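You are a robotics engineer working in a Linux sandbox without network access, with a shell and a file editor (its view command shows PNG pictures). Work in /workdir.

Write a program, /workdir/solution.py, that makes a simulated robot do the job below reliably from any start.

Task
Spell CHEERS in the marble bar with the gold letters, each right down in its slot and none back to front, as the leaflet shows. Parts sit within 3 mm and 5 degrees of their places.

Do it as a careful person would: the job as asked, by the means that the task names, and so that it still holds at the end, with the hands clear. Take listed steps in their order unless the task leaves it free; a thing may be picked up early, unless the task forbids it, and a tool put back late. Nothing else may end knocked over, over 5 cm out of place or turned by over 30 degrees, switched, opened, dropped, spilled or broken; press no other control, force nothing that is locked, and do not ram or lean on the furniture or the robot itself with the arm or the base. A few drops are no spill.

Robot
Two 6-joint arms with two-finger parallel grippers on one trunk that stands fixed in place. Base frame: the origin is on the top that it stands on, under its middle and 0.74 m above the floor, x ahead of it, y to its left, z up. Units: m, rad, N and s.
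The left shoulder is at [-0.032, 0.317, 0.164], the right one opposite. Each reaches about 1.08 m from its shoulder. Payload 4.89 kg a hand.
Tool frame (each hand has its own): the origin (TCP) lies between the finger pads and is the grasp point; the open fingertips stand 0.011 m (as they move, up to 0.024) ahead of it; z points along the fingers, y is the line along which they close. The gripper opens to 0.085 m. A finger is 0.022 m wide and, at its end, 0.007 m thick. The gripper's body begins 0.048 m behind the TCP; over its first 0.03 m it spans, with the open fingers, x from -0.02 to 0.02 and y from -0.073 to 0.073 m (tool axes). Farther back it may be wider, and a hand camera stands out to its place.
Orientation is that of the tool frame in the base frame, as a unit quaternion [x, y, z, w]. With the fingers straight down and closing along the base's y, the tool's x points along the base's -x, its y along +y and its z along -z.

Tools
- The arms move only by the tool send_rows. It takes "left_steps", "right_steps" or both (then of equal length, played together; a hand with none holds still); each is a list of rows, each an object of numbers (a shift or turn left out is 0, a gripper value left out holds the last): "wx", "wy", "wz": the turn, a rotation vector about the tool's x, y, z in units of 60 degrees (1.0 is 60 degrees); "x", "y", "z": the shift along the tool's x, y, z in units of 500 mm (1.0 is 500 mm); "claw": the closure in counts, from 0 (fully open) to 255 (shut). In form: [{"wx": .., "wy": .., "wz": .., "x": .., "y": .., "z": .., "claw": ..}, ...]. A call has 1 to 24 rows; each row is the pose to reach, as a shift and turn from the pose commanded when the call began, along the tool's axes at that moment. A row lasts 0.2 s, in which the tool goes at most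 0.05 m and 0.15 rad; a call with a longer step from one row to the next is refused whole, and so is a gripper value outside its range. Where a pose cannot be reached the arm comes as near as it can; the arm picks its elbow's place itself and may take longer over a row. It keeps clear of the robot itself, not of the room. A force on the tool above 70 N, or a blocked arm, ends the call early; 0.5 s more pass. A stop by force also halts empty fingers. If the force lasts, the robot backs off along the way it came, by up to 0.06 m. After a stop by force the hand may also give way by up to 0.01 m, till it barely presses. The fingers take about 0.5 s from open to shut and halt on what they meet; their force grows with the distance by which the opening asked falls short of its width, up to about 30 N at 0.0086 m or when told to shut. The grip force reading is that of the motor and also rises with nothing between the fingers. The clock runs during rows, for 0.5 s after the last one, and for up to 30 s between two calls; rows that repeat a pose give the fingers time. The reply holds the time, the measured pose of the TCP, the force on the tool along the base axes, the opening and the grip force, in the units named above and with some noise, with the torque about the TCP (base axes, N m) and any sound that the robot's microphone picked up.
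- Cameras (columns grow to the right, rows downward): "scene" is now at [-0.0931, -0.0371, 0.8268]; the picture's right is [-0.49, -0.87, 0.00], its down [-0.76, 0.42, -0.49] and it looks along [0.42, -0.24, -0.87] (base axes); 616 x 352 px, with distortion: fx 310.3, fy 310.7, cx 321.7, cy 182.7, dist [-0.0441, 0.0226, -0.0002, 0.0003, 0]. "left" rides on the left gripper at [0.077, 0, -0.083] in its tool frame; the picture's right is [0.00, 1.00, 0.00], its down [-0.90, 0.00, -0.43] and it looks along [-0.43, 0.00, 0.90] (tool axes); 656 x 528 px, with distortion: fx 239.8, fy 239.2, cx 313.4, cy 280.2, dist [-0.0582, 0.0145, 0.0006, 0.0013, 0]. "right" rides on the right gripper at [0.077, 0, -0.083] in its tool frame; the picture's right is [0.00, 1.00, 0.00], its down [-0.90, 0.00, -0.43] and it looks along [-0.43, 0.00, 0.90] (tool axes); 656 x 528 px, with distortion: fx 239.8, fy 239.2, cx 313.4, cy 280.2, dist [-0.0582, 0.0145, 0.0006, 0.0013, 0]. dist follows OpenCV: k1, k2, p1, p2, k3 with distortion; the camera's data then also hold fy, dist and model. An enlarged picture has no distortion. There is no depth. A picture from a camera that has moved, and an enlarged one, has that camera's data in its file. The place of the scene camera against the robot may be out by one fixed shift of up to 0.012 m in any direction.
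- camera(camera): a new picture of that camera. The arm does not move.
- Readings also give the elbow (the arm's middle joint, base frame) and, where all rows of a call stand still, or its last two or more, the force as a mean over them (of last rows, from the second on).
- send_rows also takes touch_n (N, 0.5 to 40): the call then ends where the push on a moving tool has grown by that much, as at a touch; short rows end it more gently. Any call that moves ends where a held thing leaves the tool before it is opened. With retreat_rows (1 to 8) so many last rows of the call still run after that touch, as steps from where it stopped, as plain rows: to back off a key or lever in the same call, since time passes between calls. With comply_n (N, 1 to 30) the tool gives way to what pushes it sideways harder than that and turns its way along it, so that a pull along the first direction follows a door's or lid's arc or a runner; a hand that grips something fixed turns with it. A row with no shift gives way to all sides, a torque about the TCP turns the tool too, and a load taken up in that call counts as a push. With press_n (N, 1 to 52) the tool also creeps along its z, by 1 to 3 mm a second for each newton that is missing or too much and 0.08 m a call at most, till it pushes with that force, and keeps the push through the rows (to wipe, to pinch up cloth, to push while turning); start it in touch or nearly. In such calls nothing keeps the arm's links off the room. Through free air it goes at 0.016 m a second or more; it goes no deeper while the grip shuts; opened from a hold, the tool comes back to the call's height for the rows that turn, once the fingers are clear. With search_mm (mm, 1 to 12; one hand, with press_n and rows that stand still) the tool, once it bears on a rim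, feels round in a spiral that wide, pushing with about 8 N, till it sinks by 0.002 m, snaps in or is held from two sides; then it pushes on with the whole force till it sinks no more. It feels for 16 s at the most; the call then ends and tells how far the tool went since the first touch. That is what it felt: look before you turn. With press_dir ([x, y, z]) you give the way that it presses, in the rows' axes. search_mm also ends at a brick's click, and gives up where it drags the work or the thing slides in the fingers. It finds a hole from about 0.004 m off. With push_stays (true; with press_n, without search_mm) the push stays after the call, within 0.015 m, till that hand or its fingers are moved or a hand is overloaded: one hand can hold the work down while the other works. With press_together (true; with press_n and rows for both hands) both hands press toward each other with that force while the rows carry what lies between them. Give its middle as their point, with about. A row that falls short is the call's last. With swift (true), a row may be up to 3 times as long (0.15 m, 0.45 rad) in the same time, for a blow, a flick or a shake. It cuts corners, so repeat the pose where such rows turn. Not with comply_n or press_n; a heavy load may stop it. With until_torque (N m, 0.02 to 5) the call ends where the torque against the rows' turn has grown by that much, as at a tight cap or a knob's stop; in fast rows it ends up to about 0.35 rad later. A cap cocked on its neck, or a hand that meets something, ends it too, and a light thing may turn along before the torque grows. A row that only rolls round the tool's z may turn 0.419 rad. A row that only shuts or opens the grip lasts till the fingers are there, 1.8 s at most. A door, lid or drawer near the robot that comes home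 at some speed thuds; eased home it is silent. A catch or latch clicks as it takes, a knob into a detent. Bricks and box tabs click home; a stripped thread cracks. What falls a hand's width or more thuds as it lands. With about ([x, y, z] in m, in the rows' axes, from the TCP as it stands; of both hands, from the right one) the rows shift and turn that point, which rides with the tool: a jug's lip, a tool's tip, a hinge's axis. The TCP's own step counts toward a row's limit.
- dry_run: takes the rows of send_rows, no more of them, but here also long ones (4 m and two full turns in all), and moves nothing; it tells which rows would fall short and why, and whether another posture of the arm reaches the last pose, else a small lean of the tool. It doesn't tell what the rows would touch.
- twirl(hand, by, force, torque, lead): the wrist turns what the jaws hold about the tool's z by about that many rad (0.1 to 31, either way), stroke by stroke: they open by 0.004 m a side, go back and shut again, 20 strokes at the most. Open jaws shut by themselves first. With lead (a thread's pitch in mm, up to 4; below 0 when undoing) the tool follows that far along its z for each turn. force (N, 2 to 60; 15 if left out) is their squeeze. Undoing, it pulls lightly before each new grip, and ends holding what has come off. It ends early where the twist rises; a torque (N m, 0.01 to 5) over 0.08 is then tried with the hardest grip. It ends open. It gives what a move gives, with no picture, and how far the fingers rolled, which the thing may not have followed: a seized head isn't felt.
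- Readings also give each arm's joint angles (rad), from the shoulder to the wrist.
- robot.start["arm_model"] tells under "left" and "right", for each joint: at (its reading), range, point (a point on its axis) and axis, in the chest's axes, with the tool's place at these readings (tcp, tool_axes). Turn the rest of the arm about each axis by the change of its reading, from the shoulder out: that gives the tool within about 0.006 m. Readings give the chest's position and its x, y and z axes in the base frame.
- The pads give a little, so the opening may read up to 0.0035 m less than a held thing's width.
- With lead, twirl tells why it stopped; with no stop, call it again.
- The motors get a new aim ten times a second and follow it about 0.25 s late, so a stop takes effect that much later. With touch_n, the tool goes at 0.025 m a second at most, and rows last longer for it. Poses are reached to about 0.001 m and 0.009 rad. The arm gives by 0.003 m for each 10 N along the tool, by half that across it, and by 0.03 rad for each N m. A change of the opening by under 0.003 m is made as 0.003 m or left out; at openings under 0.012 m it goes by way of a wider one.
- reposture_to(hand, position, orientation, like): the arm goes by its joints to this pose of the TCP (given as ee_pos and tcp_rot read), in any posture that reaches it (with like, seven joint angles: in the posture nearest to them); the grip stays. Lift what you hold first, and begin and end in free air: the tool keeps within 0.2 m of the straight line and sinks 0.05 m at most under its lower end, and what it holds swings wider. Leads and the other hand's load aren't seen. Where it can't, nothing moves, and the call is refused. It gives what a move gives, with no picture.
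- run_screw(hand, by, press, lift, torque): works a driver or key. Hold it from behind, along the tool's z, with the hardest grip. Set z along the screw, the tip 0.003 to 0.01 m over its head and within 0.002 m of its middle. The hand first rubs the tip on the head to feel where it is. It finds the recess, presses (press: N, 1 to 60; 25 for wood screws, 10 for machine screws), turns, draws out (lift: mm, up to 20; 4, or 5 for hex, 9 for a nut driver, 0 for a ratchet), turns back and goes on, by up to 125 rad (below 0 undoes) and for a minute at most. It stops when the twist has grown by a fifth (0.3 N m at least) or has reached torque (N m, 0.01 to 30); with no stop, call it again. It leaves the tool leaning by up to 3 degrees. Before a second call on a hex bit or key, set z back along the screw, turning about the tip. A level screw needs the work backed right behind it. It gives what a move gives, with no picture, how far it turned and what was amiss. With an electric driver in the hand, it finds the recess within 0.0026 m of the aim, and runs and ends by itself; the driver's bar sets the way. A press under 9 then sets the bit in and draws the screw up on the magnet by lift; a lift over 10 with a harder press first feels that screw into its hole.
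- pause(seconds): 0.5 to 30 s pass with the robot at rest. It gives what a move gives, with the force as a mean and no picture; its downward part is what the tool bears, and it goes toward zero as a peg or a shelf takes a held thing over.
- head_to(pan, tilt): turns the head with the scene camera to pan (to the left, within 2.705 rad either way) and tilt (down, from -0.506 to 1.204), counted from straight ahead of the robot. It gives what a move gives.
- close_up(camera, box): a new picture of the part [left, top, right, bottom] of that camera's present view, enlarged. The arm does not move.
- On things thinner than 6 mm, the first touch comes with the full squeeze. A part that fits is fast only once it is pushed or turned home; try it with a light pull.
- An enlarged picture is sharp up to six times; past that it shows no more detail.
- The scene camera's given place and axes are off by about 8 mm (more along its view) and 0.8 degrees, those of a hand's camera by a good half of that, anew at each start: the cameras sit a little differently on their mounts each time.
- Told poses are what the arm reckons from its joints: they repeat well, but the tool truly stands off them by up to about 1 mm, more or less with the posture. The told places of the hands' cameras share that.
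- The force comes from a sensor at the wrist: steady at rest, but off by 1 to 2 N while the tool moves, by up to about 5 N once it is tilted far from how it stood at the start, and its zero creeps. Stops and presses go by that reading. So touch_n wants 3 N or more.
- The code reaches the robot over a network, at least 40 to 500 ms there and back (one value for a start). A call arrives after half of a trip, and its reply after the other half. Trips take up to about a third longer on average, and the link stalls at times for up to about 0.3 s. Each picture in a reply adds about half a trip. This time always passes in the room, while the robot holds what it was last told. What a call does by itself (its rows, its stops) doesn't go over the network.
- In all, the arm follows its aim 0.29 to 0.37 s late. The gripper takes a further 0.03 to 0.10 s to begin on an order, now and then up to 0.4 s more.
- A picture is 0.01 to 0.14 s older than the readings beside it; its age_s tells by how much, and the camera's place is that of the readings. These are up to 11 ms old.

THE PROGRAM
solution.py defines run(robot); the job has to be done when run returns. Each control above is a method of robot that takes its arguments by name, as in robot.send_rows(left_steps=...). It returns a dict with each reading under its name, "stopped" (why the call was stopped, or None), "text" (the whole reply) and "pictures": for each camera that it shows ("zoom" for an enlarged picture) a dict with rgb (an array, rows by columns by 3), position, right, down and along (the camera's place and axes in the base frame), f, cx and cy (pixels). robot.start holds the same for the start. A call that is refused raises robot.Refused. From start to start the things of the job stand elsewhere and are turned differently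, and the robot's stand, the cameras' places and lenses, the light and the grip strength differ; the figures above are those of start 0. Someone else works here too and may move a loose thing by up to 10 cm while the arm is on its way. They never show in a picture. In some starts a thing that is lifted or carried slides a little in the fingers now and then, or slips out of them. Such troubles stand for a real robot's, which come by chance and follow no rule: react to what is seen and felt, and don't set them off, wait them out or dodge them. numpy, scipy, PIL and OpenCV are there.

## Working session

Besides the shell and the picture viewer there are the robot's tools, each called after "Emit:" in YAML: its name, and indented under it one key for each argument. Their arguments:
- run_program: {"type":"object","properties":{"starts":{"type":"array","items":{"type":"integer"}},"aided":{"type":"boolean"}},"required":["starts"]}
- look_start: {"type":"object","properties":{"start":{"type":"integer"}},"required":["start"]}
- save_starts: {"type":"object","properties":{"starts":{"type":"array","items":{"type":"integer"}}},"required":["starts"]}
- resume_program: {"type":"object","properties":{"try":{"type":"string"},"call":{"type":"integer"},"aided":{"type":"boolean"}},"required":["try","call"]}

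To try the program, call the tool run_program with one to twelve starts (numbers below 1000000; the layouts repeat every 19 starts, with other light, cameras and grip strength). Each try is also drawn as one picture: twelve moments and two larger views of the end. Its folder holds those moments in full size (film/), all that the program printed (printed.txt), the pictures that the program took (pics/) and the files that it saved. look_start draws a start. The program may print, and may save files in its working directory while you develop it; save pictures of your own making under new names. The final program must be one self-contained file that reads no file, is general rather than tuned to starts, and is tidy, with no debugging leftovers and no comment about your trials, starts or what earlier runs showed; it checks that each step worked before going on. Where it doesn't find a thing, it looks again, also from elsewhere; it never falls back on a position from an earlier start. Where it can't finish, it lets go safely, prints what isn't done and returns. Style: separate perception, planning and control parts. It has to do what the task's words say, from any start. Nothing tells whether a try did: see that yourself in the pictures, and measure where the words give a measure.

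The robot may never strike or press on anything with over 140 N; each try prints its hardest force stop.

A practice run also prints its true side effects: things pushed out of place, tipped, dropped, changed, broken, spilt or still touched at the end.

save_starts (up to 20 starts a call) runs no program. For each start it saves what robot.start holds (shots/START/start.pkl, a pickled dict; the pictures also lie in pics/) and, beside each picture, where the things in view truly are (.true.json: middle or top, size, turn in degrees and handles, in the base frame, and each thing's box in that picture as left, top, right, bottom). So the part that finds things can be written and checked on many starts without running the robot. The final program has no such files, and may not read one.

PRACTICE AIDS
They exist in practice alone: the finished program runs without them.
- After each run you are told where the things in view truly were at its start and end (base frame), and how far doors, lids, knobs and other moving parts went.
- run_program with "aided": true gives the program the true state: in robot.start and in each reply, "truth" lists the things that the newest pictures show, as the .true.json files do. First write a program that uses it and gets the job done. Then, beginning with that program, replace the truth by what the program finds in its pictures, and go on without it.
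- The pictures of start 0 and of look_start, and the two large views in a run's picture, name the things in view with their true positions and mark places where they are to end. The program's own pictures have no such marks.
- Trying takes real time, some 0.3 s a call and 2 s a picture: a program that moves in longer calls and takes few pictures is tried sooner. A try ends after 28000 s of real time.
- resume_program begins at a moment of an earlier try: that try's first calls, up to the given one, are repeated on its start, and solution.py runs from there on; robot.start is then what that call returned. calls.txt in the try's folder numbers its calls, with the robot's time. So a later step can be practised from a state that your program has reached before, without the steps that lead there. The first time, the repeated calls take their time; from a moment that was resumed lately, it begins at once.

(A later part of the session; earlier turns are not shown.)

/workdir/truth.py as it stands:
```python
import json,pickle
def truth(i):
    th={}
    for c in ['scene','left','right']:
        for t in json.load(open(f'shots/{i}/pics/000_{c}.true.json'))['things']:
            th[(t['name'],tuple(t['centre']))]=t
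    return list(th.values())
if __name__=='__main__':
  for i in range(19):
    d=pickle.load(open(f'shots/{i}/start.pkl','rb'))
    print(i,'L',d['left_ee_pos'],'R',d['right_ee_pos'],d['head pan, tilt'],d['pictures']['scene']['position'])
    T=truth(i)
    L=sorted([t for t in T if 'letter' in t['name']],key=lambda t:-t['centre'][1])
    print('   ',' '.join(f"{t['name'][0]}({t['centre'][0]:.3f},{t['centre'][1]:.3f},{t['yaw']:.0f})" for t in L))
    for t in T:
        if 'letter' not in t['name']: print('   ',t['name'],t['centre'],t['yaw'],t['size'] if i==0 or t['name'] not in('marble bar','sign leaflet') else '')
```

```bash
cd /workdir; sed -i "s/d\['head pan, tilt'\]/d.get('head pan, tilt')/" truth.py; python3 truth.py; python3 -c "
import pickle
for i in range(19):
    d=pickle.load(open(f'shots/{i}/start.pkl','rb'))
    print(i,d['arm_model']['right']['point'][0],d['arm_model']['left']['point'][0],d['chest position'],d['right_joint angles'],d['left_joint angles'],[ (round(p['f']),p['rgb'].shape[:2]) for p in d['pictures'].values()])
"
```

```text
0 L [0.3847, -0.0496, 0.3249] R [0.199, -0.9552, 0.2716] [-0.508, 1.063] [-0.0931 -0.0371  0.8268]
    e(0.290,-0.024,-90) s(0.290,-0.100,90) r(0.290,-0.176,-90) t(0.290,-0.252,-90) e(0.290,-0.328,90) c(0.290,-0.480,-90) h(0.290,-0.556,-90)
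    marble bar [0.196, -0.313, 0.014] -91.0 [0.41, 0.07, 0.028]
    flute bowl [0.24, 0.202, 0.076] -90.0 [0.048, 0.048, 0.152]
    flute bowl [0.285, 0.274, 0.076] -90.0 [0.048, 0.048, 0.152]
    sign leaflet [0.457, -0.411, 0.133] -93.0 [0.42, 0.193, 0.265]
1 L [0.3863, -0.0456, 0.3461] R [0.2078, -0.9143, 0.2469] None [0.0539 0.2379 0.7773]
    e(0.290,-0.024,-90) s(0.290,-0.100,90) r(0.290,-0.176,-90) t(0.290,-0.252,-90) e(0.290,-0.328,90) c(0.290,-0.480,-90) h(0.290,-0.556,-90)
    marble bar [0.201, -0.301, 0.014] -82.0 
    flute bowl [0.24, 0.202, 0.076] -90.0 [0.048, 0.048, 0.152]
    flute bowl [0.285, 0.274, 0.076] -90.0 [0.048, 0.048, 0.152]
2 L [0.3827, -0.0644, 0.2875] R [0.1989, -0.9552, 0.2714] [-0.642, 1.005] [-0.0948 -0.0486  0.8314]
    e(0.290,-0.024,-90) s(0.290,-0.100,90) r(0.290,-0.176,-90) t(0.290,-0.252,-90) e(0.290,-0.328,90) o(0.290,-0.404,-90) c(0.290,-0.480,-90) h(0.290,-0.556,-90)
    marble bar [0.179, -0.249, 0.014] -92.0 
    sign leaflet [0.443, -0.288, 0.133] -98.0 
    flute bowl [0.24, 0.202, 0.076] -90.0 [0.048, 0.048, 0.152]
    flute bowl [0.285, 0.274, 0.076] -90.0 [0.048, 0.048, 0.152]
3 L [0.4718, -0.0485, 0.2897] R [0.2082, -0.9149, 0.3278] None [-0.5045 -0.0034  1.1378]
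    e(0.290,-0.024,-90) s(0.290,-0.100,90) r(0.290,-0.176,-90) t(0.290,-0.252,-90) e(0.290,-0.328,90) c(0.290,-0.480,-90) h(0.290,-0.556,-90)
    marble bar [0.193, -0.301, 0.014] -85.0 
    sign leaflet [0.484, -0.246, 0.133] -77.0 
    flute bowl [0.24, 0.202, 0.076] -90.0 [0.048, 0.048, 0.152]
    flute bowl [0.285, 0.274, 0.076] -90.0 [0.048, 0.048, 0.152]
4 L [0.469, -0.0739, 0.2781] R [0.1988, -0.9551, 0.2715] None [0.1166 0.4137 0.3593]
    e(0.290,-0.074,-90) s(0.290,-0.150,90) r(0.290,-0.226,-90) t(0.290,-0.302,-90) e(0.290,-0.378,90) c(0.290,-0.530,-90) h(0.290,-0.606,-90)
    marble bar [0.2, -0.347, 0.014] -92.0 
    flute bowl [0.24, 0.152, 0.076] -90.0 [0.048, 0.048, 0.152]
    flute bowl [0.285, 0.224, 0.076] -90.0 [0.048, 0.048, 0.152]
    sign leaflet [0.508, -0.461, 0.133] -97.0 
5 L [0.386, -0.0446, 0.3215] R [0.2078, -0.914, 0.314] [-0.674, 1.133] [-0.105  -0.0439  0.8216]
    e(0.290,-0.024,-90) s(0.290,-0.100,90) r(0.290,-0.176,-90) t(0.290,-0.252,-90) e(0.290,-0.328,90) c(0.290,-0.480,-90) h(0.290,-0.556,-90)
    marble bar [0.203, -0.253, 0.014] -87.0 
    flute bowl [0.24, 0.202, 0.076] -90.0 [0.048, 0.048, 0.152]
    sign leaflet [0.446, -0.382, 0.133] -93.0 
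    flute bowl [0.285, 0.274, 0.076] -90.0 [0.048, 0.048, 0.152]
6 L [0.5587, -0.0514, 0.3219] R [0.1995, -0.9548, 0.2716] None [0.3002 0.4825 0.3325]
    e(0.290,-0.024,-90) s(0.290,-0.100,90) r(0.290,-0.176,-90) t(0.290,-0.252,-90) e(0.290,-0.328,90) c(0.290,-0.480,-90) h(0.290,-0.556,-90)
    marble bar [0.177, -0.266, 0.014] -92.0 
    sign leaflet [0.526, -0.33, 0.133] -106.0 
7 L [0.3846, -0.0528, 0.3267] R [0.1985, -0.955, 0.2718] [-0.798, 1.018] [-0.1039 -0.0575  0.8304]
    e(0.290,-0.024,-90) s(0.290,-0.100,90) r(0.290,-0.176,-90) t(0.290,-0.252,-90) e(0.290,-0.328,90) c(0.290,-0.480,-90) h(0.290,-0.556,-90)
    marble bar [0.185, -0.338, 0.014] -84.0 
    flute bowl [0.24, 0.202, 0.076] -90.0 [0.048, 0.048, 0.152]
    sign leaflet [0.556, -0.361, 0.133] -85.0 
    flute bowl [0.285, 0.274, 0.076] -90.0 [0.048, 0.048, 0.152]
8 L [0.3869, -0.0332, 0.3487] R [0.1986, -0.9554, 0.2718] [-0.49, 1.101] [-0.0954 -0.0345  0.8241]
    e(0.290,-0.024,-90) s(0.290,-0.100,90) r(0.290,-0.176,-90) t(0.290,-0.252,-90) e(0.290,-0.328,90) c(0.290,-0.480,-90) h(0.290,-0.556,-90)
    marble bar [0.176, -0.261, 0.014] -91.0 
    flute bowl [0.24, 0.202, 0.076] -90.0 [0.048, 0.048, 0.152]
    sign leaflet [0.525, -0.338, 0.133] -82.0 
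    flute bowl [0.285, 0.274, 0.076] -90.0 [0.048, 0.048, 0.152]
9 L [0.4673, -0.0861, 0.2852] R [0.2074, -0.9191, 0.3139] [-0.75, 1.068] [-0.1043 -0.0519  0.8265]
    e(0.290,-0.024,-90) s(0.290,-0.100,90) r(0.290,-0.176,-90) t(0.290,-0.252,-90) e(0.290,-0.328,90) o(0.290,-0.404,-90) c(0.290,-0.480,-90) h(0.290,-0.556,-90)
    marble bar [0.211, -0.251, 0.014] -85.0 
    sign leaflet [0.536, -0.425, 0.133] -88.0 
    flute bowl [0.24, 0.202, 0.076] -90.0 [0.048, 0.048, 0.152]
10 L [0.4731, -0.0382, 0.2454] R [0.198, -0.9554, 0.2713] [-0.901, 1.086] [-0.1137 -0.0585  0.8252]
    e(0.290,-0.024,-90) s(0.290,-0.100,90) r(0.290,-0.176,-90) t(0.290,-0.252,-90) e(0.290,-0.328,90) c(0.290,-0.480,-90) h(0.290,-0.556,-90)
    marble bar [0.205, -0.273, 0.014] -96.0 
    sign leaflet [0.456, -0.357, 0.133] -79.0 
    flute bowl [0.24, 0.202, 0.076] -90.0 [0.048, 0.048, 0.152]
    flute bowl [0.285, 0.274, 0.076] -90.0 [0.048, 0.048, 0.152]
11 L [0.3841, -0.0565, 0.2849] R [0.2074, -0.9196, 0.2945] [-0.674, 1.093] [-0.1023 -0.0461  0.8246]
    e(0.290,-0.024,-90) s(0.290,-0.100,90) r(0.290,-0.176,-90) t(0.290,-0.252,-90) e(0.290,-0.328,90) o(0.290,-0.404,-90) c(0.290,-0.480,-90) h(0.290,-0.556,-90)
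    marble bar [0.21, -0.33, 0.014] -86.0 
    sign leaflet [0.449, -0.332, 0.133] -93.0 
    flute bowl [0.24, 0.202, 0.076] -90.0 [0.048, 0.048, 0.152]
    flute bowl [0.285, 0.274, 0.076] -90.0 [0.048, 0.048, 0.152]
    flute bowl [0.195, 0.276, 0.076] -90.0 [0.048, 0.048, 0.152]
12 L [0.3869, -0.0291, 0.3387] R [0.1989, -0.9554, 0.2718] [-0.532, 1.082] [-0.0955 -0.0381  0.8254]
    e(0.290,-0.074,-90) s(0.290,-0.150,90) r(0.290,-0.226,-90) t(0.290,-0.302,-90) e(0.290,-0.378,90) c(0.290,-0.530,-90) h(0.290,-0.606,-90)
    marble bar [0.193, -0.357, 0.014] -100.0 
    flute bowl [0.24, 0.152, 0.076] -90.0 [0.048, 0.048, 0.152]
    flute bowl [0.285, 0.224, 0.076] -90.0 [0.048, 0.048, 0.152]
    flute bowl [0.195, 0.226, 0.076] -90.0 [0.048, 0.048, 0.152]
13 L [0.5612, -0.0045, 0.3307] R [0.4215, -0.4484, 0.2561] None [ 0.0383 -0.1866  1.0093]
    e(0.290,-0.024,-90) s(0.290,-0.100,90) r(0.290,-0.176,-90) t(0.290,-0.252,-90) e(0.290,-0.328,90) o(0.290,-0.404,-90) c(0.290,-0.480,-90) h(0.290,-0.556,-90)
    marble bar [0.223, -0.279, 0.014] -89.0 
    sign leaflet [0.569, -0.179, 0.133] -103.0 
14 L [0.4678, -0.0819, 0.3173] R [0.2075, -0.919, 0.3219] None [0.0627 0.4172 0.379 ]
    e(0.290,-0.024,-90) s(0.290,-0.100,90) r(0.290,-0.176,-90) t(0.290,-0.252,-90) e(0.290,-0.328,90) c(0.290,-0.480,-90) h(0.290,-0.556,-90)
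    marble bar [0.202, -0.313, 0.014] -89.0 
    sign leaflet [0.499, -0.372, 0.133] -109.0 
    flute bowl [0.24, 0.202, 0.076] -90.0 [0.048, 0.048, 0.152]
15 L [0.3862, -0.0445, 0.3342] R [0.4239, -0.4543, 0.3282] None [-0.1066 -1.3651  0.3843]
    e(0.290,-0.024,-90) s(0.290,-0.100,90) r(0.290,-0.176,-90) t(0.290,-0.252,-90) e(0.290,-0.328,90) o(0.290,-0.404,-90) c(0.290,-0.480,-90) h(0.290,-0.556,-90)
    marble bar [0.184, -0.243, 0.014] -81.0 
    sign leaflet [0.495, -0.344, 0.133] -90.0 
    flute bowl [0.24, 0.202, 0.076] -90.0 [0.048, 0.048, 0.152]
    flute bowl [0.285, 0.274, 0.076] -90.0 [0.048, 0.048, 0.152]
16 L [0.3849, -0.0492, 0.332] R [0.1989, -0.9554, 0.2715] None [0.1682 0.3866 0.5098]
    e(0.290,-0.024,-90) s(0.290,-0.100,90) r(0.290,-0.176,-90) t(0.290,-0.252,-90) e(0.290,-0.328,90) c(0.290,-0.480,-90) h(0.290,-0.556,-90)
    marble bar [0.185, -0.313, 0.014] -89.0 
    flute bowl [0.24, 0.202, 0.076] -90.0 [0.048, 0.048, 0.152]
    flute bowl [0.285, 0.274, 0.076] -90.0 [0.048, 0.048, 0.152]
17 L [0.5597, -0.0401, 0.3173] R [0.2072, -0.9253, 0.34] None [0.243  0.4486 0.4808]
    e(0.290,-0.024,-90) s(0.290,-0.100,90) r(0.290,-0.176,-90) t(0.290,-0.252,-90) e(0.290,-0.328,90) c(0.290,-0.480,-90) h(0.290,-0.556,-90)
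    marble bar [0.217, -0.308, 0.014] -89.0 
    sign leaflet [0.548, -0.197, 0.133] -106.0 
18 L [0.4732, -0.0406, 0.2836] R [0.2077, -0.9175, 0.3051] None [0.168  0.2748 0.797 ]
    e(0.290,-0.024,-90) s(0.290,-0.100,90) r(0.290,-0.176,-90) t(0.290,-0.252,-90) e(0.290,-0.328,90) c(0.290,-0.480,-90) h(0.290,-0.556,-90)
    marble bar [0.204, -0.272, 0.014] -88.0 
    sign leaflet [0.58, -0.193, 0.133] -98.0 
    flute bowl [0.24, 0.202, 0.076] -90.0 [0.048, 0.048, 0.152]
    flute bowl [0.285, 0.274, 0.076] -90.0 [0.048, 0.048, 0.152]
0 [0.06, -0.42, 0.0] [0.06, 0.42, 0.0] [-0.0001, 0.0001, 0.1638] [-1.562, 0.12, 0.0, 1.635, 1.756, 1.571, -1.562] [0.728, 0.15, 0.0, 1.464, 1.614, 1.569, 0.728] [(310, (352, 616)), (240, (528, 656)), (240, (528, 656))]
1 [0.06, -0.42, 0.0] [0.06, 0.42, 0.0] [-0.0, -0.0, 0.1641] [-1.543, 0.045, 0.0, 1.782, 1.827, 1.571, -1.543] [0.721, 0.141, 0.0, 1.421, 1.564, 1.571, 0.721] [(403, (352, 616)), (240, (528, 656)), (240, (528, 656))]
2 [0.06, -0.42, 0.0] [0.06, 0.42, 0.0] [-0.0001, 0.0001, 0.164] [-1.562, 0.12, 0.0, 1.635, 1.756, 1.571, -1.562] [0.75, 0.185, 0.0, 1.52, 1.705, 1.569, 0.75] [(263, (352, 616)), (240, (528, 656)), (240, (528, 656))]
3 [0.06, -0.42, 0.0] [0.06, 0.42, 0.0] [-0.0, -0.0, 0.164] [-1.543, 0.017, 0.0, 1.602, 1.62, 1.571, -1.543] [0.634, 0.284, 0.0, 1.388, 1.672, 1.571, 0.634] [(469, (352, 616)), (240, (528, 656)), (240, (528, 656))]
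4 [0.06, -0.42, 0.0] [0.06, 0.42, 0.0] [-0.0001, -0.0001, 0.1639] [-1.562, 0.12, 0.0, 1.635, 1.756, 1.571, -1.562] [0.668, 0.33, 0.0, 1.36, 1.689, 1.571, 0.668] [(469, (352, 616)), (240, (528, 656)), (240, (528, 656))]
5 [0.06, -0.42, 0.0] [0.06, 0.42, 0.0] [0.0001, -0.0001, 0.1641] [-1.543, 0.017, 0.0, 1.637, 1.655, 1.571, -1.543] [0.721, 0.141, 0.0, 1.484, 1.627, 1.571, 0.719] [(276, (352, 616)), (240, (528, 656)), (240, (528, 656))]
6 [0.06, -0.42, 0.0] [0.06, 0.42, 0.0] [-0.0002, 0.0001, 0.164] [-1.56, 0.12, 0.0, 1.635, 1.758, 1.571, -1.562] [0.56, 0.44, 0.0, 1.091, 1.531, 1.571, 0.56] [(469, (352, 616)), (240, (528, 656)), (240, (528, 656))]
7 [0.06, -0.42, 0.0] [0.06, 0.42, 0.0] [-0.0001, -0.0001, 0.1639] [-1.562, 0.12, 0.0, 1.635, 1.756, 1.571, -1.562] [0.733, 0.155, 0.0, 1.454, 1.611, 1.571, 0.733] [(305, (352, 616)), (240, (528, 656)), (240, (528, 656))]
8 [0.06, -0.42, 0.0] [0.06, 0.42, 0.0] [0.0001, 0.0, 0.1642] [-1.562, 0.12, 0.0, 1.635, 1.756, 1.571, -1.562] [0.703, 0.119, 0.0, 1.44, 1.559, 1.571, 0.703] [(232, (352, 616)), (240, (528, 656)), (240, (528, 656))]
9 [0.06, -0.42, 0.0] [0.06, 0.42, 0.0] [0.0002, -0.0002, 0.164] [-1.545, 0.028, 0.0, 1.627, 1.655, 1.571, -1.543] [0.686, 0.349, 0.0, 1.312, 1.662, 1.573, 0.686] [(259, (352, 616)), (240, (528, 656)), (240, (528, 656))]
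10 [0.06, -0.42, 0.0] [0.06, 0.42, 0.0] [0.0002, 0.0001, 0.164] [-1.562, 0.12, 0.0, 1.635, 1.756, 1.573, -1.562] [0.618, 0.286, 0.0, 1.503, 1.785, 1.571, 0.618] [(249, (352, 616)), (240, (528, 656)), (240, (528, 656))]
11 [0.06, -0.42, 0.0] [0.06, 0.42, 0.0] [-0.0, -0.0, 0.1639] [-1.545, 0.035, 0.0, 1.669, 1.703, 1.571, -1.543] [0.738, 0.171, 0.0, 1.543, 1.714, 1.571, 0.738] [(249, (352, 616)), (240, (528, 656)), (240, (528, 656))]
12 [0.06, -0.42, 0.0] [0.06, 0.42, 0.0] [-0.0001, -0.0001, 0.164] [-1.562, 0.12, 0.0, 1.635, 1.756, 1.571, -1.562] [0.698, 0.112, 0.0, 1.473, 1.585, 1.571, 0.696] [(271, (352, 616)), (240, (528, 656)), (240, (528, 656))]
13 [0.06, -0.42, 0.0] [0.06, 0.42, 0.0] [-0.0, 0.0, 0.1639] [-0.457, -0.36, 0.0, 2.094, 1.733, 1.571, -0.459] [0.497, 0.363, 0.0, 1.178, 1.543, 1.571, 0.497] [(370, (352, 616)), (240, (528, 656)), (240, (528, 656))]
14 [0.06, -0.42, 0.0] [0.06, 0.42, 0.0] [-0.0, 0.0002, 0.164] [-1.545, 0.024, 0.0, 1.609, 1.637, 1.571, -1.543] [0.681, 0.337, 0.0, 1.248, 1.585, 1.571, 0.681] [(469, (352, 616)), (240, (528, 656)), (240, (528, 656))]
15 [0.06, -0.42, 0.0] [0.06, 0.42, 0.0] [0.0, 0.0001, 0.164] [-0.468, -0.363, 0.0, 1.911, 1.545, 1.573, -0.471] [0.721, 0.14, 0.0, 1.454, 1.595, 1.571, 0.719] [(469, (352, 616)), (240, (528, 656)), (240, (528, 656))]
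16 [0.06, -0.42, 0.0] [0.06, 0.42, 0.0] [-0.0001, -0.0001, 0.1641] [-1.562, 0.12, 0.0, 1.635, 1.756, 1.571, -1.562] [0.728, 0.148, 0.0, 1.449, 1.597, 1.569, 0.728] [(418, (352, 616)), (240, (528, 656)), (240, (528, 656))]
17 [0.06, -0.42, 0.0] [0.06, 0.42, 0.0] [0.0001, 0.0001, 0.1642] [-1.545, 0.04, 0.0, 1.546, 1.587, 1.569, -1.546] [0.546, 0.422, 0.0, 1.129, 1.552, 1.571, 0.546] [(460, (352, 616)), (240, (528, 656)), (240, (528, 656))]
18 [0.06, -0.42, 0.0] [0.06, 0.42, 0.0] [-0.0003, -0.0, 0.164] [-1.543, 0.028, 0.0, 1.649, 1.677, 1.571, -1.545] [0.621, 0.274, 0.0, 1.419, 1.691, 1.571, 0.621] [(399, (352, 616)), (240, (528, 656)), (240, (528, 656))]
```

```bash
cd /workdir; cat > solution.py <<'E'
import numpy as np, cv2, json
def run(robot):
    print([m for m in dir(robot) if not m.startswith('_')])
    print(json.dumps(robot.start.get('truth'),indent=0)[:6000].replace('\n',''))
    for box in ([20,90,300,352],[30,110,160,220],[130,110,280,230],[70,180,200,330],[160,160,300,290],[330,170,440,330]):
        r=robot.close_up(camera='scene',box=box)
        print(r['text'], {k:(v.shape if k=='rgb' else v) for k,v in r['pictures']['zoom'].items()})
    r=robot.dry_run(left_steps=[{'x':0.7,'y':-0.9,'z':0.4}])
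    print(r)
    r=robot.send_rows(left_steps=[{'z':-0.05},{'z':-0.1}])
    print({k:v for k,v in r.items() if k!='pictures'}, r.get('pictures',{}).keys())
E
```

```text
(no output)
```

Emit:
run_program:
  starts: [17]
  aided: true

```text
start 17: the program ran to its end; ended at 3 s after 8 calls; force stops 0; side effects: none; picture: runs/003_start17/film.png
truly, at the start (base frame, m): marble bar middle [0.217, -0.308, 0.014], turned -89.0 degrees; c-shaped letter middle [0.29, -0.48, 0.054], turned -90.0 degrees; h-shaped letter middle [0.29, -0.556, 0.055], turned -90.0 degrees; e-shaped letter middle [0.29, -0.024, 0.055], turned -90.0 degrees; e-shaped letter middle [0.29, -0.328, 0.055], turned 90.0 degrees; r-shaped letter middle [0.29, -0.176, 0.055], turned -90.0 degrees; s-shaped letter middle [0.29, -0.1, 0.054], turned 90.0 degrees; sign leaflet middle [0.548, -0.197, 0.133], turned -106.0 degrees; t-shaped letter middle [0.29, -0.252, 0.055], turned -90.0 degrees
truly, at the end (base frame, m): marble bar middle [0.217, -0.308, 0.014], turned -89.0 degrees; c-shaped letter middle [0.29, -0.48, 0.054], turned -90.0 degrees; h-shaped letter middle [0.29, -0.556, 0.055], turned -90.0 degrees; e-shaped letter middle [0.29, -0.024, 0.055], turned -90.0 degrees; e-shaped letter middle [0.29, -0.328, 0.055], turned 90.0 degrees; r-shaped letter middle [0.29, -0.176, 0.055], turned -90.0 degrees; s-shaped letter middle [0.29, -0.1, 0.054], turned 90.0 degrees; sign leaflet middle [0.548, -0.197, 0.133], turned -106.0 degrees
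9253, 0.34]\nright_tcp_rot: [-0.001, 1.0, 0.0, 0.0]\nright_wrist_force: [-0.2, -0.3, 0.0]\nright_ft_torque: [0.03, -0.03, 0.0]\nright_gripper_width: 0.0851\nright_grasp_force: 0.0\nright_joint angles: [-1.545, 0.04, 0.0, 1.546, 1.588, 1.571, -1.546]\nright_elbow: [0.0671, -0.437, 0.589]\nleft joints allow a turn about the tool's z of: [3.491, -2.443]\nchest position: [0.0001, 0.0001, 0.1642]\nchest axes: [[1.0, 0.0, 0.0], [0.0, 1.0, 0.0], [0.0, 0.0, 1.0]]", 'clock': 2.6, 'left_ee_pos': [0.5594, -0.0402, 0.3672], 'left_tcp_rot': [0.0, 1.0, 0.0, 0.0], 'left_wrist_force': [0.0, 0.3, -0.4], 'left_ft_torque': [-0.04, 0.02, -0.02], 'left_gripper_width': 0.0851, 'left_grasp_force': 0.0, 'left_joint angles': [0.546, 0.433, 0.0, 0.986, 1.419, 1.571, 0.546], 'left_elbow': [0.2089, 0.3209, 0.5499], 'right_ee_pos': [0.2072, -0.9253, 0.34], 'right_tcp_rot': [-0.001, 1.0, 0.0, 0.0], 'right_wrist_force': [-0.2, -0.3, 0.0], 'right_ft_torque': [0.03, -0.03, 0.0], 'right_gripper_width': 0.0851, 'right_grasp_force': 0.0, 'right_joint angles': [-1.545, 0.04, 0.0, 1.546, 1.588, 1.571, -1.546], 'right_elbow': [0.0671, -0.437, 0.589], "left joints allow a turn about the tool's z of": [3.491, -2.443], 'chest position': [0.0001, 0.0001, 0.1642], 'chest axes': [[1.0, 0.0, 0.0], [0.0, 1.0, 0.0], [0.0, 0.0, 1.0]], 'truth': [{'name': 'marble bar', 'centre': [0.217, -0.308, 0.014], 'size': [0.41, 0.07, 0.028], 'yaw': -89.0, 'tilt': 0, 'foot_top_z': [0.0, 0.028]}, {'name': 'c-shaped letter', 'centre': [0.29, -0.48, 0.054], 'size': [0.056, 0.014, 0.096], 'yaw': -90.0, 'tilt': 0, 'foot_top_z': [0.006, 0.102]}, {'name': 'h-shaped letter', 'centre': [0.29, -0.556, 0.055], 'size': [0.056, 0.014, 0.097], 'yaw': -90.0, 'tilt': 0, 'foot_top_z': [0.006, 0.103]}, {'name': 'e-shaped letter', 'centre': [0.29, -0.024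, 0.055], 'size': [0.056, 0.014, 0.097], 'yaw': -90.0, 'tilt': 0, 'foot_top_z': [0.006, 0.103]}, {'name': 'e-shaped letter', 'centre': [0.29, -0.328, 0.055], 'size': [0.056, 0.014, 0.097], 'yaw': 90.0, 'tilt': 0, 'foot_top_z': [0.006, 0.103]}, {'name': 'r-shaped letter', 'centre': [0.29, -0.176, 0.055], 'size': [0.056, 0.014, 0.097], 'yaw': -90.0, 'tilt': 0, 'foot_top_z': [0.006, 0.103]}, {'name': 's-shaped letter', 'centre': [0.29, -0.1, 0.054], 'size': [0.056, 0.014, 0.096], 'yaw': 90.0, 'tilt': 0, 'foot_top_z': [0.006, 0.102]}, {'name': 'sign leaflet', 'centre': [0.548, -0.197, 0.133], 'size': [0.42, 0.193, 0.265], 'yaw': -106.0, 'tilt': 0, 'foot_top_z': [0.0, 0.265]}]} dict_keys([])
```

```bash
cd /workdir; ls -R runs/003_start17; cat runs/003_start17/calls.txt; cut -c1-1500 runs/003_start17/printed.txt | grep -v "^left_\|^right_\|^chest"
```

```text
runs/003_start17:
calls.txt
film
film.png
pics
printed.txt
solution.py

runs/003_start17/film:
00_0s.png
01_0s.png
02_0s.png
03_0s.png
04_0s.png
05_0s.png
06_3s.png
07_3s.png
08_3s.png
09_3s.png
10_3s.png
11_3s.png

runs/003_start17/pics:
000_left.json
000_left.png
000_right.json
000_right.png
000_scene.json
000_scene.png
001_zoom.json
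001_zoom.png
002_zoom.json
002_zoom.png
003_zoom.json
003_zoom.png
004_zoom.json
004_zoom.png
005_zoom.json
005_zoom.png
006_zoom.json
006_zoom.png
1 0.1 s close_up
2 0.3 s close_up
3 0.6 s close_up
4 0.8 s close_up
5 1.0 s close_up
6 1.2 s close_up
7 1.5 s dry_run
8 2.6 s send_rows
['Refused', 'start']
[{"name": "marble bar","centre": [0.217,-0.308,0.014],"size": [0.41,0.07,0.028],"yaw": -89.0,"tilt": 0,"foot_top_z": [0.0,0.028]},{"name": "c-shaped letter","centre": [0.29,-0.48,0.054],"size": [0.056,0.014,0.096],"yaw": -90.0,"tilt": 0,"foot_top_z": [0.006,0.102]},{"name": "h-shaped letter","centre": [0.29,-0.556,0.055],"size": [0.056,0.014,0.097],"yaw": -90.0,"tilt": 0,"foot_top_z": [0.006,0.103]},{"name": "e-shaped letter","centre": [0.29,-0.024,0.055],"size": [0.056,0.014,0.097],"yaw": -90.0,"tilt": 0,"foot_top_z": [0.006,0.103]},{"name": "e-shaped letter","centre": [0.29,-0.328,0.055],"size": [0.056,0.014,0.097],"yaw": 90.0,"tilt": 0,"foot_top_z": [0.006,0.103]},{"name": "r-shaped letter","centre": [0.29,-0.176,0.055],"size": [0.056,0.014,0.097],"yaw": -90.0,"tilt": 0,"foot_top_z": [0.006,0.103]},{"name": "s-shaped letter","centre": [0.29,-0.1,0.054],"size": [0.056,0.014,0.096],"yaw": 90.0,"tilt": 0,"foot_top_z": [0.006,0.102]},{"name": "sign leaflet","centre": [0.548,-0.197,0.133],"size": [0.42,0.193,0.265],"yaw": -106.0,"tilt": 0,"foot_top_z": [0.0,0.265]},{"name": "t-shaped letter","centre": [0.29,-0.252,0.055],"size": [0.056,0.014,0.097],"yaw": -90.0,"tilt": 0,"foot_top_z": [0.006,0.103]}]
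1.32 times; it has an f, cx and cy of its own {'position': array([0.243 , 0.4486, 0.4808]), 'right': array([-0.9952, -0.0974,  0.    ]), 'down': array([-0.0415,  0.4241, -0.9047]), 'along': array([ 0.0881, -0.9004, -0.4261]), 'f': 608.6, 'cx': 437.9, 'cy': 124.5, 'age_s': 0.046, 'rgb': (353, 616, 3)}
3.16 times; it has an f, cx and cy of its own {'position': array([0.243 , 0.4486, 0.4808]), 'right': array([-0.9952, -0.0974,  0.    ]), 'down': array([-0.0415,  0.4241, -0.9047]), 'along': array([ 0.0881, -0.9004, -0.4261]), 'f': 1453.1, 'cx': 1033.3, 'cy': 233.0, 'age_s': 0.034, 'rgb': (353, 616, 3)}
2.92 times; it has an f, cx and cy of its own {'position': array([0.243 , 0.4486, 0.4808]), 'right': array([-0.9952, -0.0974,  0.    ]), 'down': array([-0.0415,  0.4241, -0.9047]), 'along': array([ 0.0881, -0.9004, -0.4261]), 'f': 1342.2, 'cx': 651.0, 'cy': 213.7, 'age_s': 0.022, 'rgb': (353, 616, 3)}
2.32 times; it has an f, cx and cy of its own {'position': array([0.243 , 0.4486, 0.4808]), 'right': array([-0.9952, -0.0974,  0.    ]), 'down': array([-0.0415,  0.4241, -0.9047]), 'along': array([ 0.0881, -0.9004, -0.4261]), 'f': 1066.3, 'cx': 746.1, 'cy': 6.1, 'age_s': 0.042, 'rgb': (353, 616, 3)}
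2.70 times; it has an f, cx and cy of its own {'position': array([0.243 , 0.4486, 0.4808]), 'right': array([-0.9952, -0.0974,  0.    ]), 'down': array([-0.0415,  0.4241, -0.9047]), 'along': array([ 0.0881, -0.9004, -0.4261]), 'f': 1239.7, 'cx': 556.9, 'cy': 61.5, 'age_s': 0.04, 'rgb': (353, 616, 3)}
2.19 times; it has an f, cx and cy of its own {'position': array([0.243 , 0.4486, 0.4808]), 'right': array([-0.9952, -0.0974,  0.    ]), 'down': array([-0.0415,  0.4241, -0.9047]), 'along': array([ 0.0881, -0.9004, -0.4261]), 'f': 1008.1, 'cx': 168.2, 'cy': 27.9, 'age_s': 0.038, 'rgb': (353, 616, 3)}
{'stopped': None, 'text': 'left hand would fall short: row 1 (row 1: the arm would meet the other arm; short by 0.196 m and 0.0 rad; no clear posture reaches the last pose from here)', 'left hand would fall short': 'row 1 (row 1: the arm would meet the other arm; short by 0.196 m and 0.0 rad; no clear posture reaches the last pose from here)', 'truth': [{'name': 'marble bar', 'centre': [0.217, -0.308, 0.014], 'size': [0.41, 0.07, 0.028], 'yaw': -89.0, 'tilt': 0, 'foot_top_z': [0.0, 0.028]}, {'name': 'c-shaped letter', 'centre': [0.29, -0.48, 0.054], 'size': [0.056, 0.014, 0.096], 'yaw': -90.0, 'tilt': 0, 'foot_top_z': [0.006, 0.102]}, {'name': 'h-shaped letter', 'centre': [0.29, -0.556, 0.055], 'size': [0.056, 0.014, 0.097], 'yaw': -90.0, 'tilt': 0, 'foot_top_z': [0.006, 0.103]}, {'name': 'e-shaped letter', 'centre': [0.29, -0.024, 0.055], 'size': [0.056, 0.014, 0.097], 'yaw': -90.0, 'tilt': 0, 'foot_top_z': [0.006, 0.103]}, {'name': 'e-shaped letter', 'centre': [0.29, -0.328, 0.055], 'size': [0.056, 0.014, 0.097], 'yaw': 90.0, 'tilt': 0, 'foot_top_z': [0.006, 0.103]}, {'name': 'r-shaped letter', 'centre': [0.29, -0.176, 0.055], 'size': [0.056, 0.014, 0.097], 'yaw': -90.0, 'tilt':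 0, 'foot_top_z': [0.006, 0.103]}, {'name': 's-shaped letter', 'centre': [0.29, -0.1, 0.054], 'size': [0.056, 0.014, 0.096], 'yaw': 90.0, 'tilt': 0, 'foot_top_z': [0.006, 0.102]}, {'name': 'sign leaflet', 'centre': [0.548, -0.197, 0.133], 'size': [0.42, 0.193, 0.265], 'yaw': -106.0, 'tilt': 0, 'foot_
{'stopped': None, 'text': "clock: 2.6\nleft_ee_pos: [0.5594, -0.0402, 0.3672]\nleft_tcp_rot: [0.0, 1.0, 0.0, 0.0]\nleft_wrist_force: [0.0, 0.3, -0.4]\nleft_ft_torque: [-0.04, 0.02, -0.02]\nleft_gripper_width: 0.0851\nleft_grasp_force: 0.0\nleft_joint angles: [0.546, 0.433, 0.0, 0.986, 1.419, 1.571, 0.546]\nleft_elbow: [0.2089, 0.3209, 0.5499]\nright_ee_pos: [0.2072, -0.9253, 0.34]\nright_tcp_rot: [-0.001, 1.0, 0.0, 0.0]\nright_wrist_force: [-0.2, -0.3, 0.0]\nright_ft_torque: [0.03, -0.03, 0.0]\nright_gripper_width: 0.0851\nright_grasp_force: 0.0\nright_joint angles: [-1.545, 0.04, 0.0, 1.546, 1.588, 1.571, -1.546]\nright_elbow: [0.0671, -0.437, 0.589]\nleft joints allow a turn about the tool's z of: [3.491, -2.443]\nchest position: [0.0001, 0.0001, 0.1642]\nchest axes: [[1.0, 0.0, 0.0], [0.0, 1.0, 0.0], [0.0, 0.0, 1.0]]", 'clock': 2.6, 'left_ee_pos': [0.5594, -0.0402, 0.3672], 'left_tcp_rot': [0.0, 1.0, 0.0, 0.0], 'left_wrist_force': [0.0, 0.3, -0.4], 'left_ft_torque': [-0.04, 0.02, -0.02], 'left_gripper_width': 0.0851, 'left_grasp_force': 0.0, 'left_joint angles': [0.546, 0.433, 0.0, 0.986, 1.419, 1.571, 0.546], 'left_elbow': [0.2089, 0.3209, 0.5499], 'right_ee_pos': [0.2072, -0.9253, 0.34], 'right_tcp_rot': [-0.001, 1.0, 0.0, 0.0], 'right_wrist_force': [-0.2, -0.3, 0.0], 'right_ft_torque': [0.03, -0.03, 0.0], 'right_gripper_width': 0.0851, 'right_grasp_force': 0.0, 'right_joint angles': [-1.545, 0.04, 0.0, 1.546, 1.588, 1.571, -1.546], 'right_elbow': [0.0671, -0.437, 0.589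]
```

```bash
cd /workdir; python3 -c "
import cv2,numpy as np
ims=[cv2.imread(f'runs/003_start17/pics/00{i}_zoom.png') for i in range(1,7)]
cv2.imwrite('m1.png',np.vstack([np.hstack(ims[r*2:r*2+2]) for r in range(3)]))
"
```

```text
(no output)
```

View /workdir/m1.png

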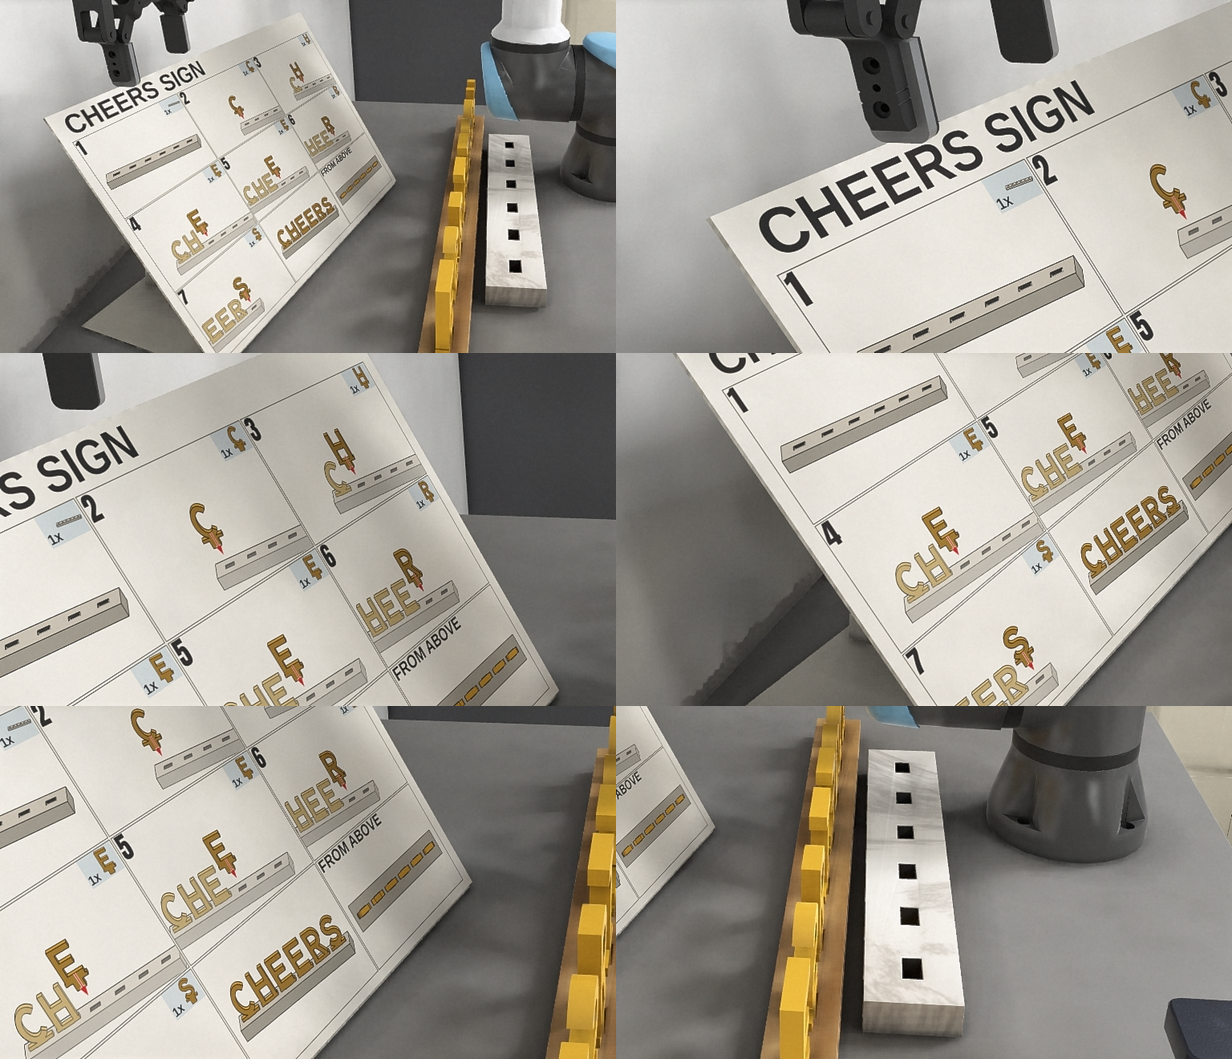

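View /workdir/runs/003_start17/film.png

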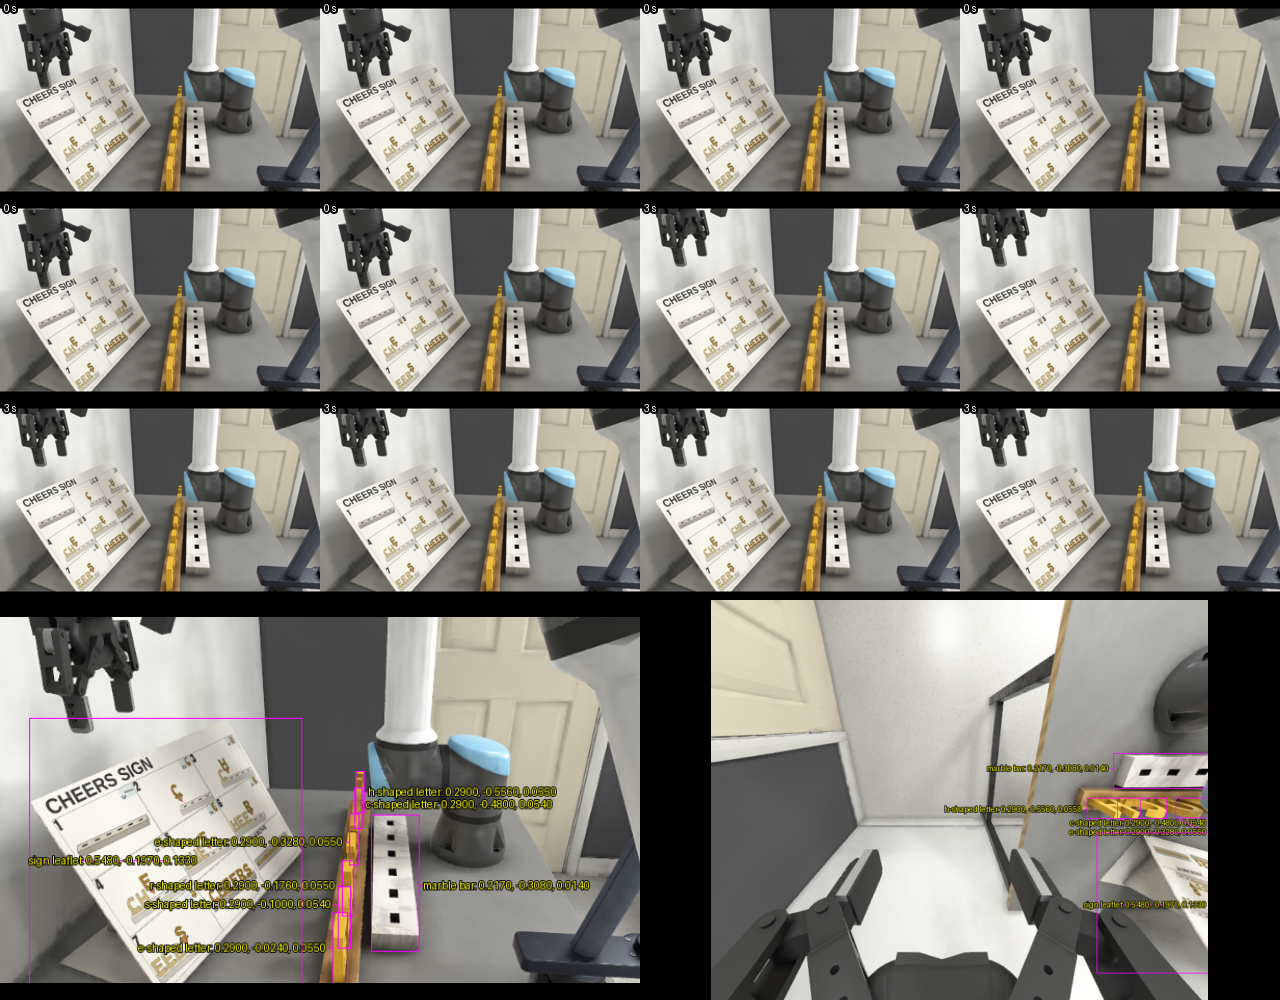

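```bash
mkdir -p /workdir/dev; cd /workdir
cat > dev/base.py <<'E'
import numpy as np, cv2, json, pickle
from scipy.spatial.transform import Rotation as Rot, Slerp
np.set_printoptions(precision=4,suppress=True,linewidth=160)
def pose(R,p):
    T=np.eye(4);T[:3,:3]=R;T[:3,3]=p;return T
def rz(a): return Rot.from_euler('z',a).as_matrix()
def ry(a): return Rot.from_euler('y',a).as_matrix()
def rx(a): return Rot.from_euler('x',a).as_matrix()
DOWN=np.diag([-1.,1,-1])
class Arm:
    def __init__(s,robot,side):
        s.robot=robot;s.side=side;s.r=robot.start
    def T(s): return pose(Rot.from_quat(s.r[s.side+'_tcp_rot']).as_matrix(),s.r[s.side+'_ee_pos'])
    def q(s): return np.array(s.r[s.side+'_joint angles'])
    def row(s,T0,T,claw=None):
        D=np.linalg.inv(T0)@T
        w=Rot.from_matrix(D[:3,:3]).as_rotvec()/(np.pi/3);t=D[:3,3]/0.5
        r=dict(zip(['wx','wy','wz','x','y','z'],map(float,[*w,*t])))
        if claw is not None:r['claw']=claw
        return r
    def interp(s,A,B,dl=0.04,da=0.13):
        rv=Rot.from_matrix(A[:3,:3].T@B[:3,:3]).as_rotvec()
        n=int(max(1,np.ceil(np.linalg.norm(B[:3,3]-A[:3,3])/dl),np.ceil(np.linalg.norm(rv)/da)))
        return [pose(A[:3,:3]@Rot.from_rotvec(rv*k/n).as_matrix(),A[:3,3]+(B[:3,3]-A[:3,3])*k/n) for k in range(1,n+1)]
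    def go(s,*Ts,dl=0.04,da=0.13,claw=None,**kw):
        P=[];A=s.T()
        for B in Ts: P+=s.interp(A,B,dl,da);A=B
        base=s.T()
        for i in range(0,len(P),20):
            ch=P[i:i+20]
            s.r=s.robot.send_rows(**{s.side+'_steps':[s.row(base,T,claw) for T in ch]},**kw)
            base=ch[-1]
            ex=[l for l in s.r['text'].split('\n') if not l.startswith(('left_','right_','chest','clock','head')) and 'allow a turn' not in l]
            if ex or s.r['stopped']: print('  ',s.side,s.r['stopped'],ex)
            if s.r['stopped']: break
        return s.r
    def dry(s,*Ts):
        r=s.robot.dry_run(**{s.side+'_steps':[s.row(s.T(),T) for T in Ts]})
        return r['text']
E
cat > dev/x1.py <<'E'
def run(robot):
    L=Arm(robot,'left');R=Arm(robot,'right')
    # park right to the back
    T=R.T();c=np.array([.06,-.42,0])
    def arc(q,rad,z): return pose(rz(q+np.pi/2)@DOWN,c+rz(q)@[rad,.139,0]+[0,0,z])
    R.go(*[arc(q,.42,.35) for q in np.linspace(-1.56,-2.93,8)])
    print(R.T(),R.q())
    robot.camera(camera='scene')
    # look down
    for y in (-0.1,-0.25,-0.38):
        L.go(pose(DOWN,[.40,L.T()[1,3],.33]),pose(DOWN,[.25,y,.33]))
        L.go(pose(DOWN,[.25,y,.2]))
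        print(L.T()[:3,3],L.q())
        robot.camera(camera='left')
        L.go(pose(DOWN,[.25,y,.33]))
    L.go(pose(DOWN,[.24,-.17,.33]),pose(ry(-.35)@DOWN,[.24,-.17,.17]))
    robot.camera(camera='left')
    for b in ([100,150,330,335],[230,150,460,335],[330,150,560,335]):
        robot.close_up(camera='left',box=b)
    robot.camera(camera='scene')
    L.go(pose(DOWN,[.24,-.17,.33]),pose(rz(np.pi/2)@DOWN,[.24,-.2,.3]))
    print(L.q())
    for tilt in (0,20,35):
      for x in (.22,.20,.18,.17,.16):
        for y in (-.42,-.47,-.52):
            Rm=rx(-np.radians(tilt))@rz(np.pi/2)@DOWN
            print(tilt,x,y,L.dry(pose(Rm,[.26,y+.04,.25]),pose(Rm,[x,y,.14]),pose(Rm,[x,y,.09])))
E
cat dev/base.py dev/x1.py > solution.py
```

```text
(no output)
```

Emit:
run_program:
  starts: [12]

```text
start 12: the program ran to its end; ended at 45 s after 67 calls; force stops 0; side effects: none; picture: runs/004_start12/film.png
truly, at the start (base frame, m): marble bar middle [0.193, -0.357, 0.014], turned -100.0 degrees; c-shaped letter middle [0.29, -0.53, 0.054], turned -90.0 degrees; h-shaped letter middle [0.29, -0.606, 0.055], turned -90.0 degrees; e-shaped letter middle [0.29, -0.074, 0.055], turned -90.0 degrees; e-shaped letter middle [0.29, -0.378, 0.055], turned 90.0 degrees; r-shaped letter middle [0.29, -0.226, 0.055], turned -90.0 degrees; s-shaped letter middle [0.29, -0.15, 0.054], turned 90.0 degrees; flute bowl middle [0.24, 0.152, 0.076], turned -90.0 degrees; flute bowl middle [0.285, 0.224, 0.076], turned -90.0 degrees; t-shaped letter middle [0.29, -0.302, 0.055], turned -90.0 degrees; flute bowl middle [0.195, 0.226, 0.076], turned -90.0 degrees
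truly, at the end (base frame, m): marble bar middle [0.193, -0.357, 0.014], turned -100.0 degrees; c-shaped letter middle [0.29, -0.53, 0.054], turned -90.0 degrees; h-shaped letter middle [0.29, -0.606, 0.055], turned -90.0 degrees; e-shaped letter middle [0.29, -0.074, 0.055], turned -90.0 degrees; e-shaped letter middle [0.29, -0.378, 0.055], turned 90.0 degrees; r-shaped letter middle [0.29, -0.226, 0.055], turned -90.0 degrees; s-shaped letter middle [0.29, -0.15, 0.054], turned 90.0 degrees; t-shaped letter middle [0.29, -0.302, 0.055], turned -90.0 degrees; o-shaped letter middle [0.29, -0.454, 0.054], turned -90.0 degrees; flute bowl middle [0.24, 0.152, 0.076], turned -90.0 degrees
 arm would meet the other arm; short by 0.043 m and 0.0 rad; no clear posture reaches the last pose from here; it does with the tool turned by [-0.262, 0.0, 0.0] rad about the base axes)
35 0.2 -0.42 left hand would fall short: row 2, 3 (row 2: the arm would meet the other arm; short by 0.025 m and 0.0 rad; no clear posture reaches the last pose from here; it does with the tool turned by [0.0, 0.209, -0.157] rad about the base axes)
35 0.2 -0.47 left hand would fall short: row 2, 3 (row 2: the arm would meet the other arm; short by 0.042 m and 0.0 rad; no clear posture reaches the last pose from here; it does with the tool turned by [-0.367, 0.297, -0.209] rad about the base axes)
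35 0.2 -0.52 left hand would fall short: row 2, 3 (row 2: the arm would meet the other arm; short by 0.059 m and 0.0 rad; no clear posture reaches the last pose from here; it does with the tool turned by [-0.367, 0.297, -0.209] rad about the base axes)
35 0.18 -0.42 left hand would fall short: row 2, 3 (row 2: the arm would meet the other arm; short by 0.043 m and 0.0 rad; no clear posture reaches the last pose from here)
35 0.18 -0.47 left hand would fall short: row 2, 3 (row 2: the arm would meet the other arm; short by 0.061 m and 0.0 rad; no clear posture reaches the last pose from here)
35 0.18 -0.52 left hand would fall short: row 2, 3 (row 2: the arm would meet the other arm; short by 0.078 m and 0.0 rad; no clear posture reaches the last pose from here)
35 0.17 -0.42 left hand would fall short: row 2, 3 (row 2: the arm would meet the other arm; short by 0.051 m and 0.0 rad; no clear posture reaches the last pose from here)
35 0.17 -0.47 left hand would fall short: row 2, 3 (row 2: the arm would meet the other arm; short by 0.069 m and 0.0 rad; no clear posture reaches the last pose from here)
35 0.17 -0.52 left hand would fall short: row 2, 3 (row 2: the arm would meet the other arm; short by 0.088 m and 0.0 rad; no clear posture reaches the last pose from here)
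35 0.16 -0.42 left hand would fall short: row 2, 3 (row 2: the arm would meet the other arm; short by 0.061 m and 0.0 rad; no clear posture reaches the last pose from here)
35 0.16 -0.47 left hand would fall short: row 2, 3 (row 2: the arm would meet the other arm; short by 0.077 m and 0.0 rad; no clear posture reaches the last pose from here)
35 0.16 -0.52 left hand would fall short: row 2, 3 (row 2: the arm would meet the other arm; short by 0.096 m and 0.0 rad; no clear posture reaches the last pose from here)
```

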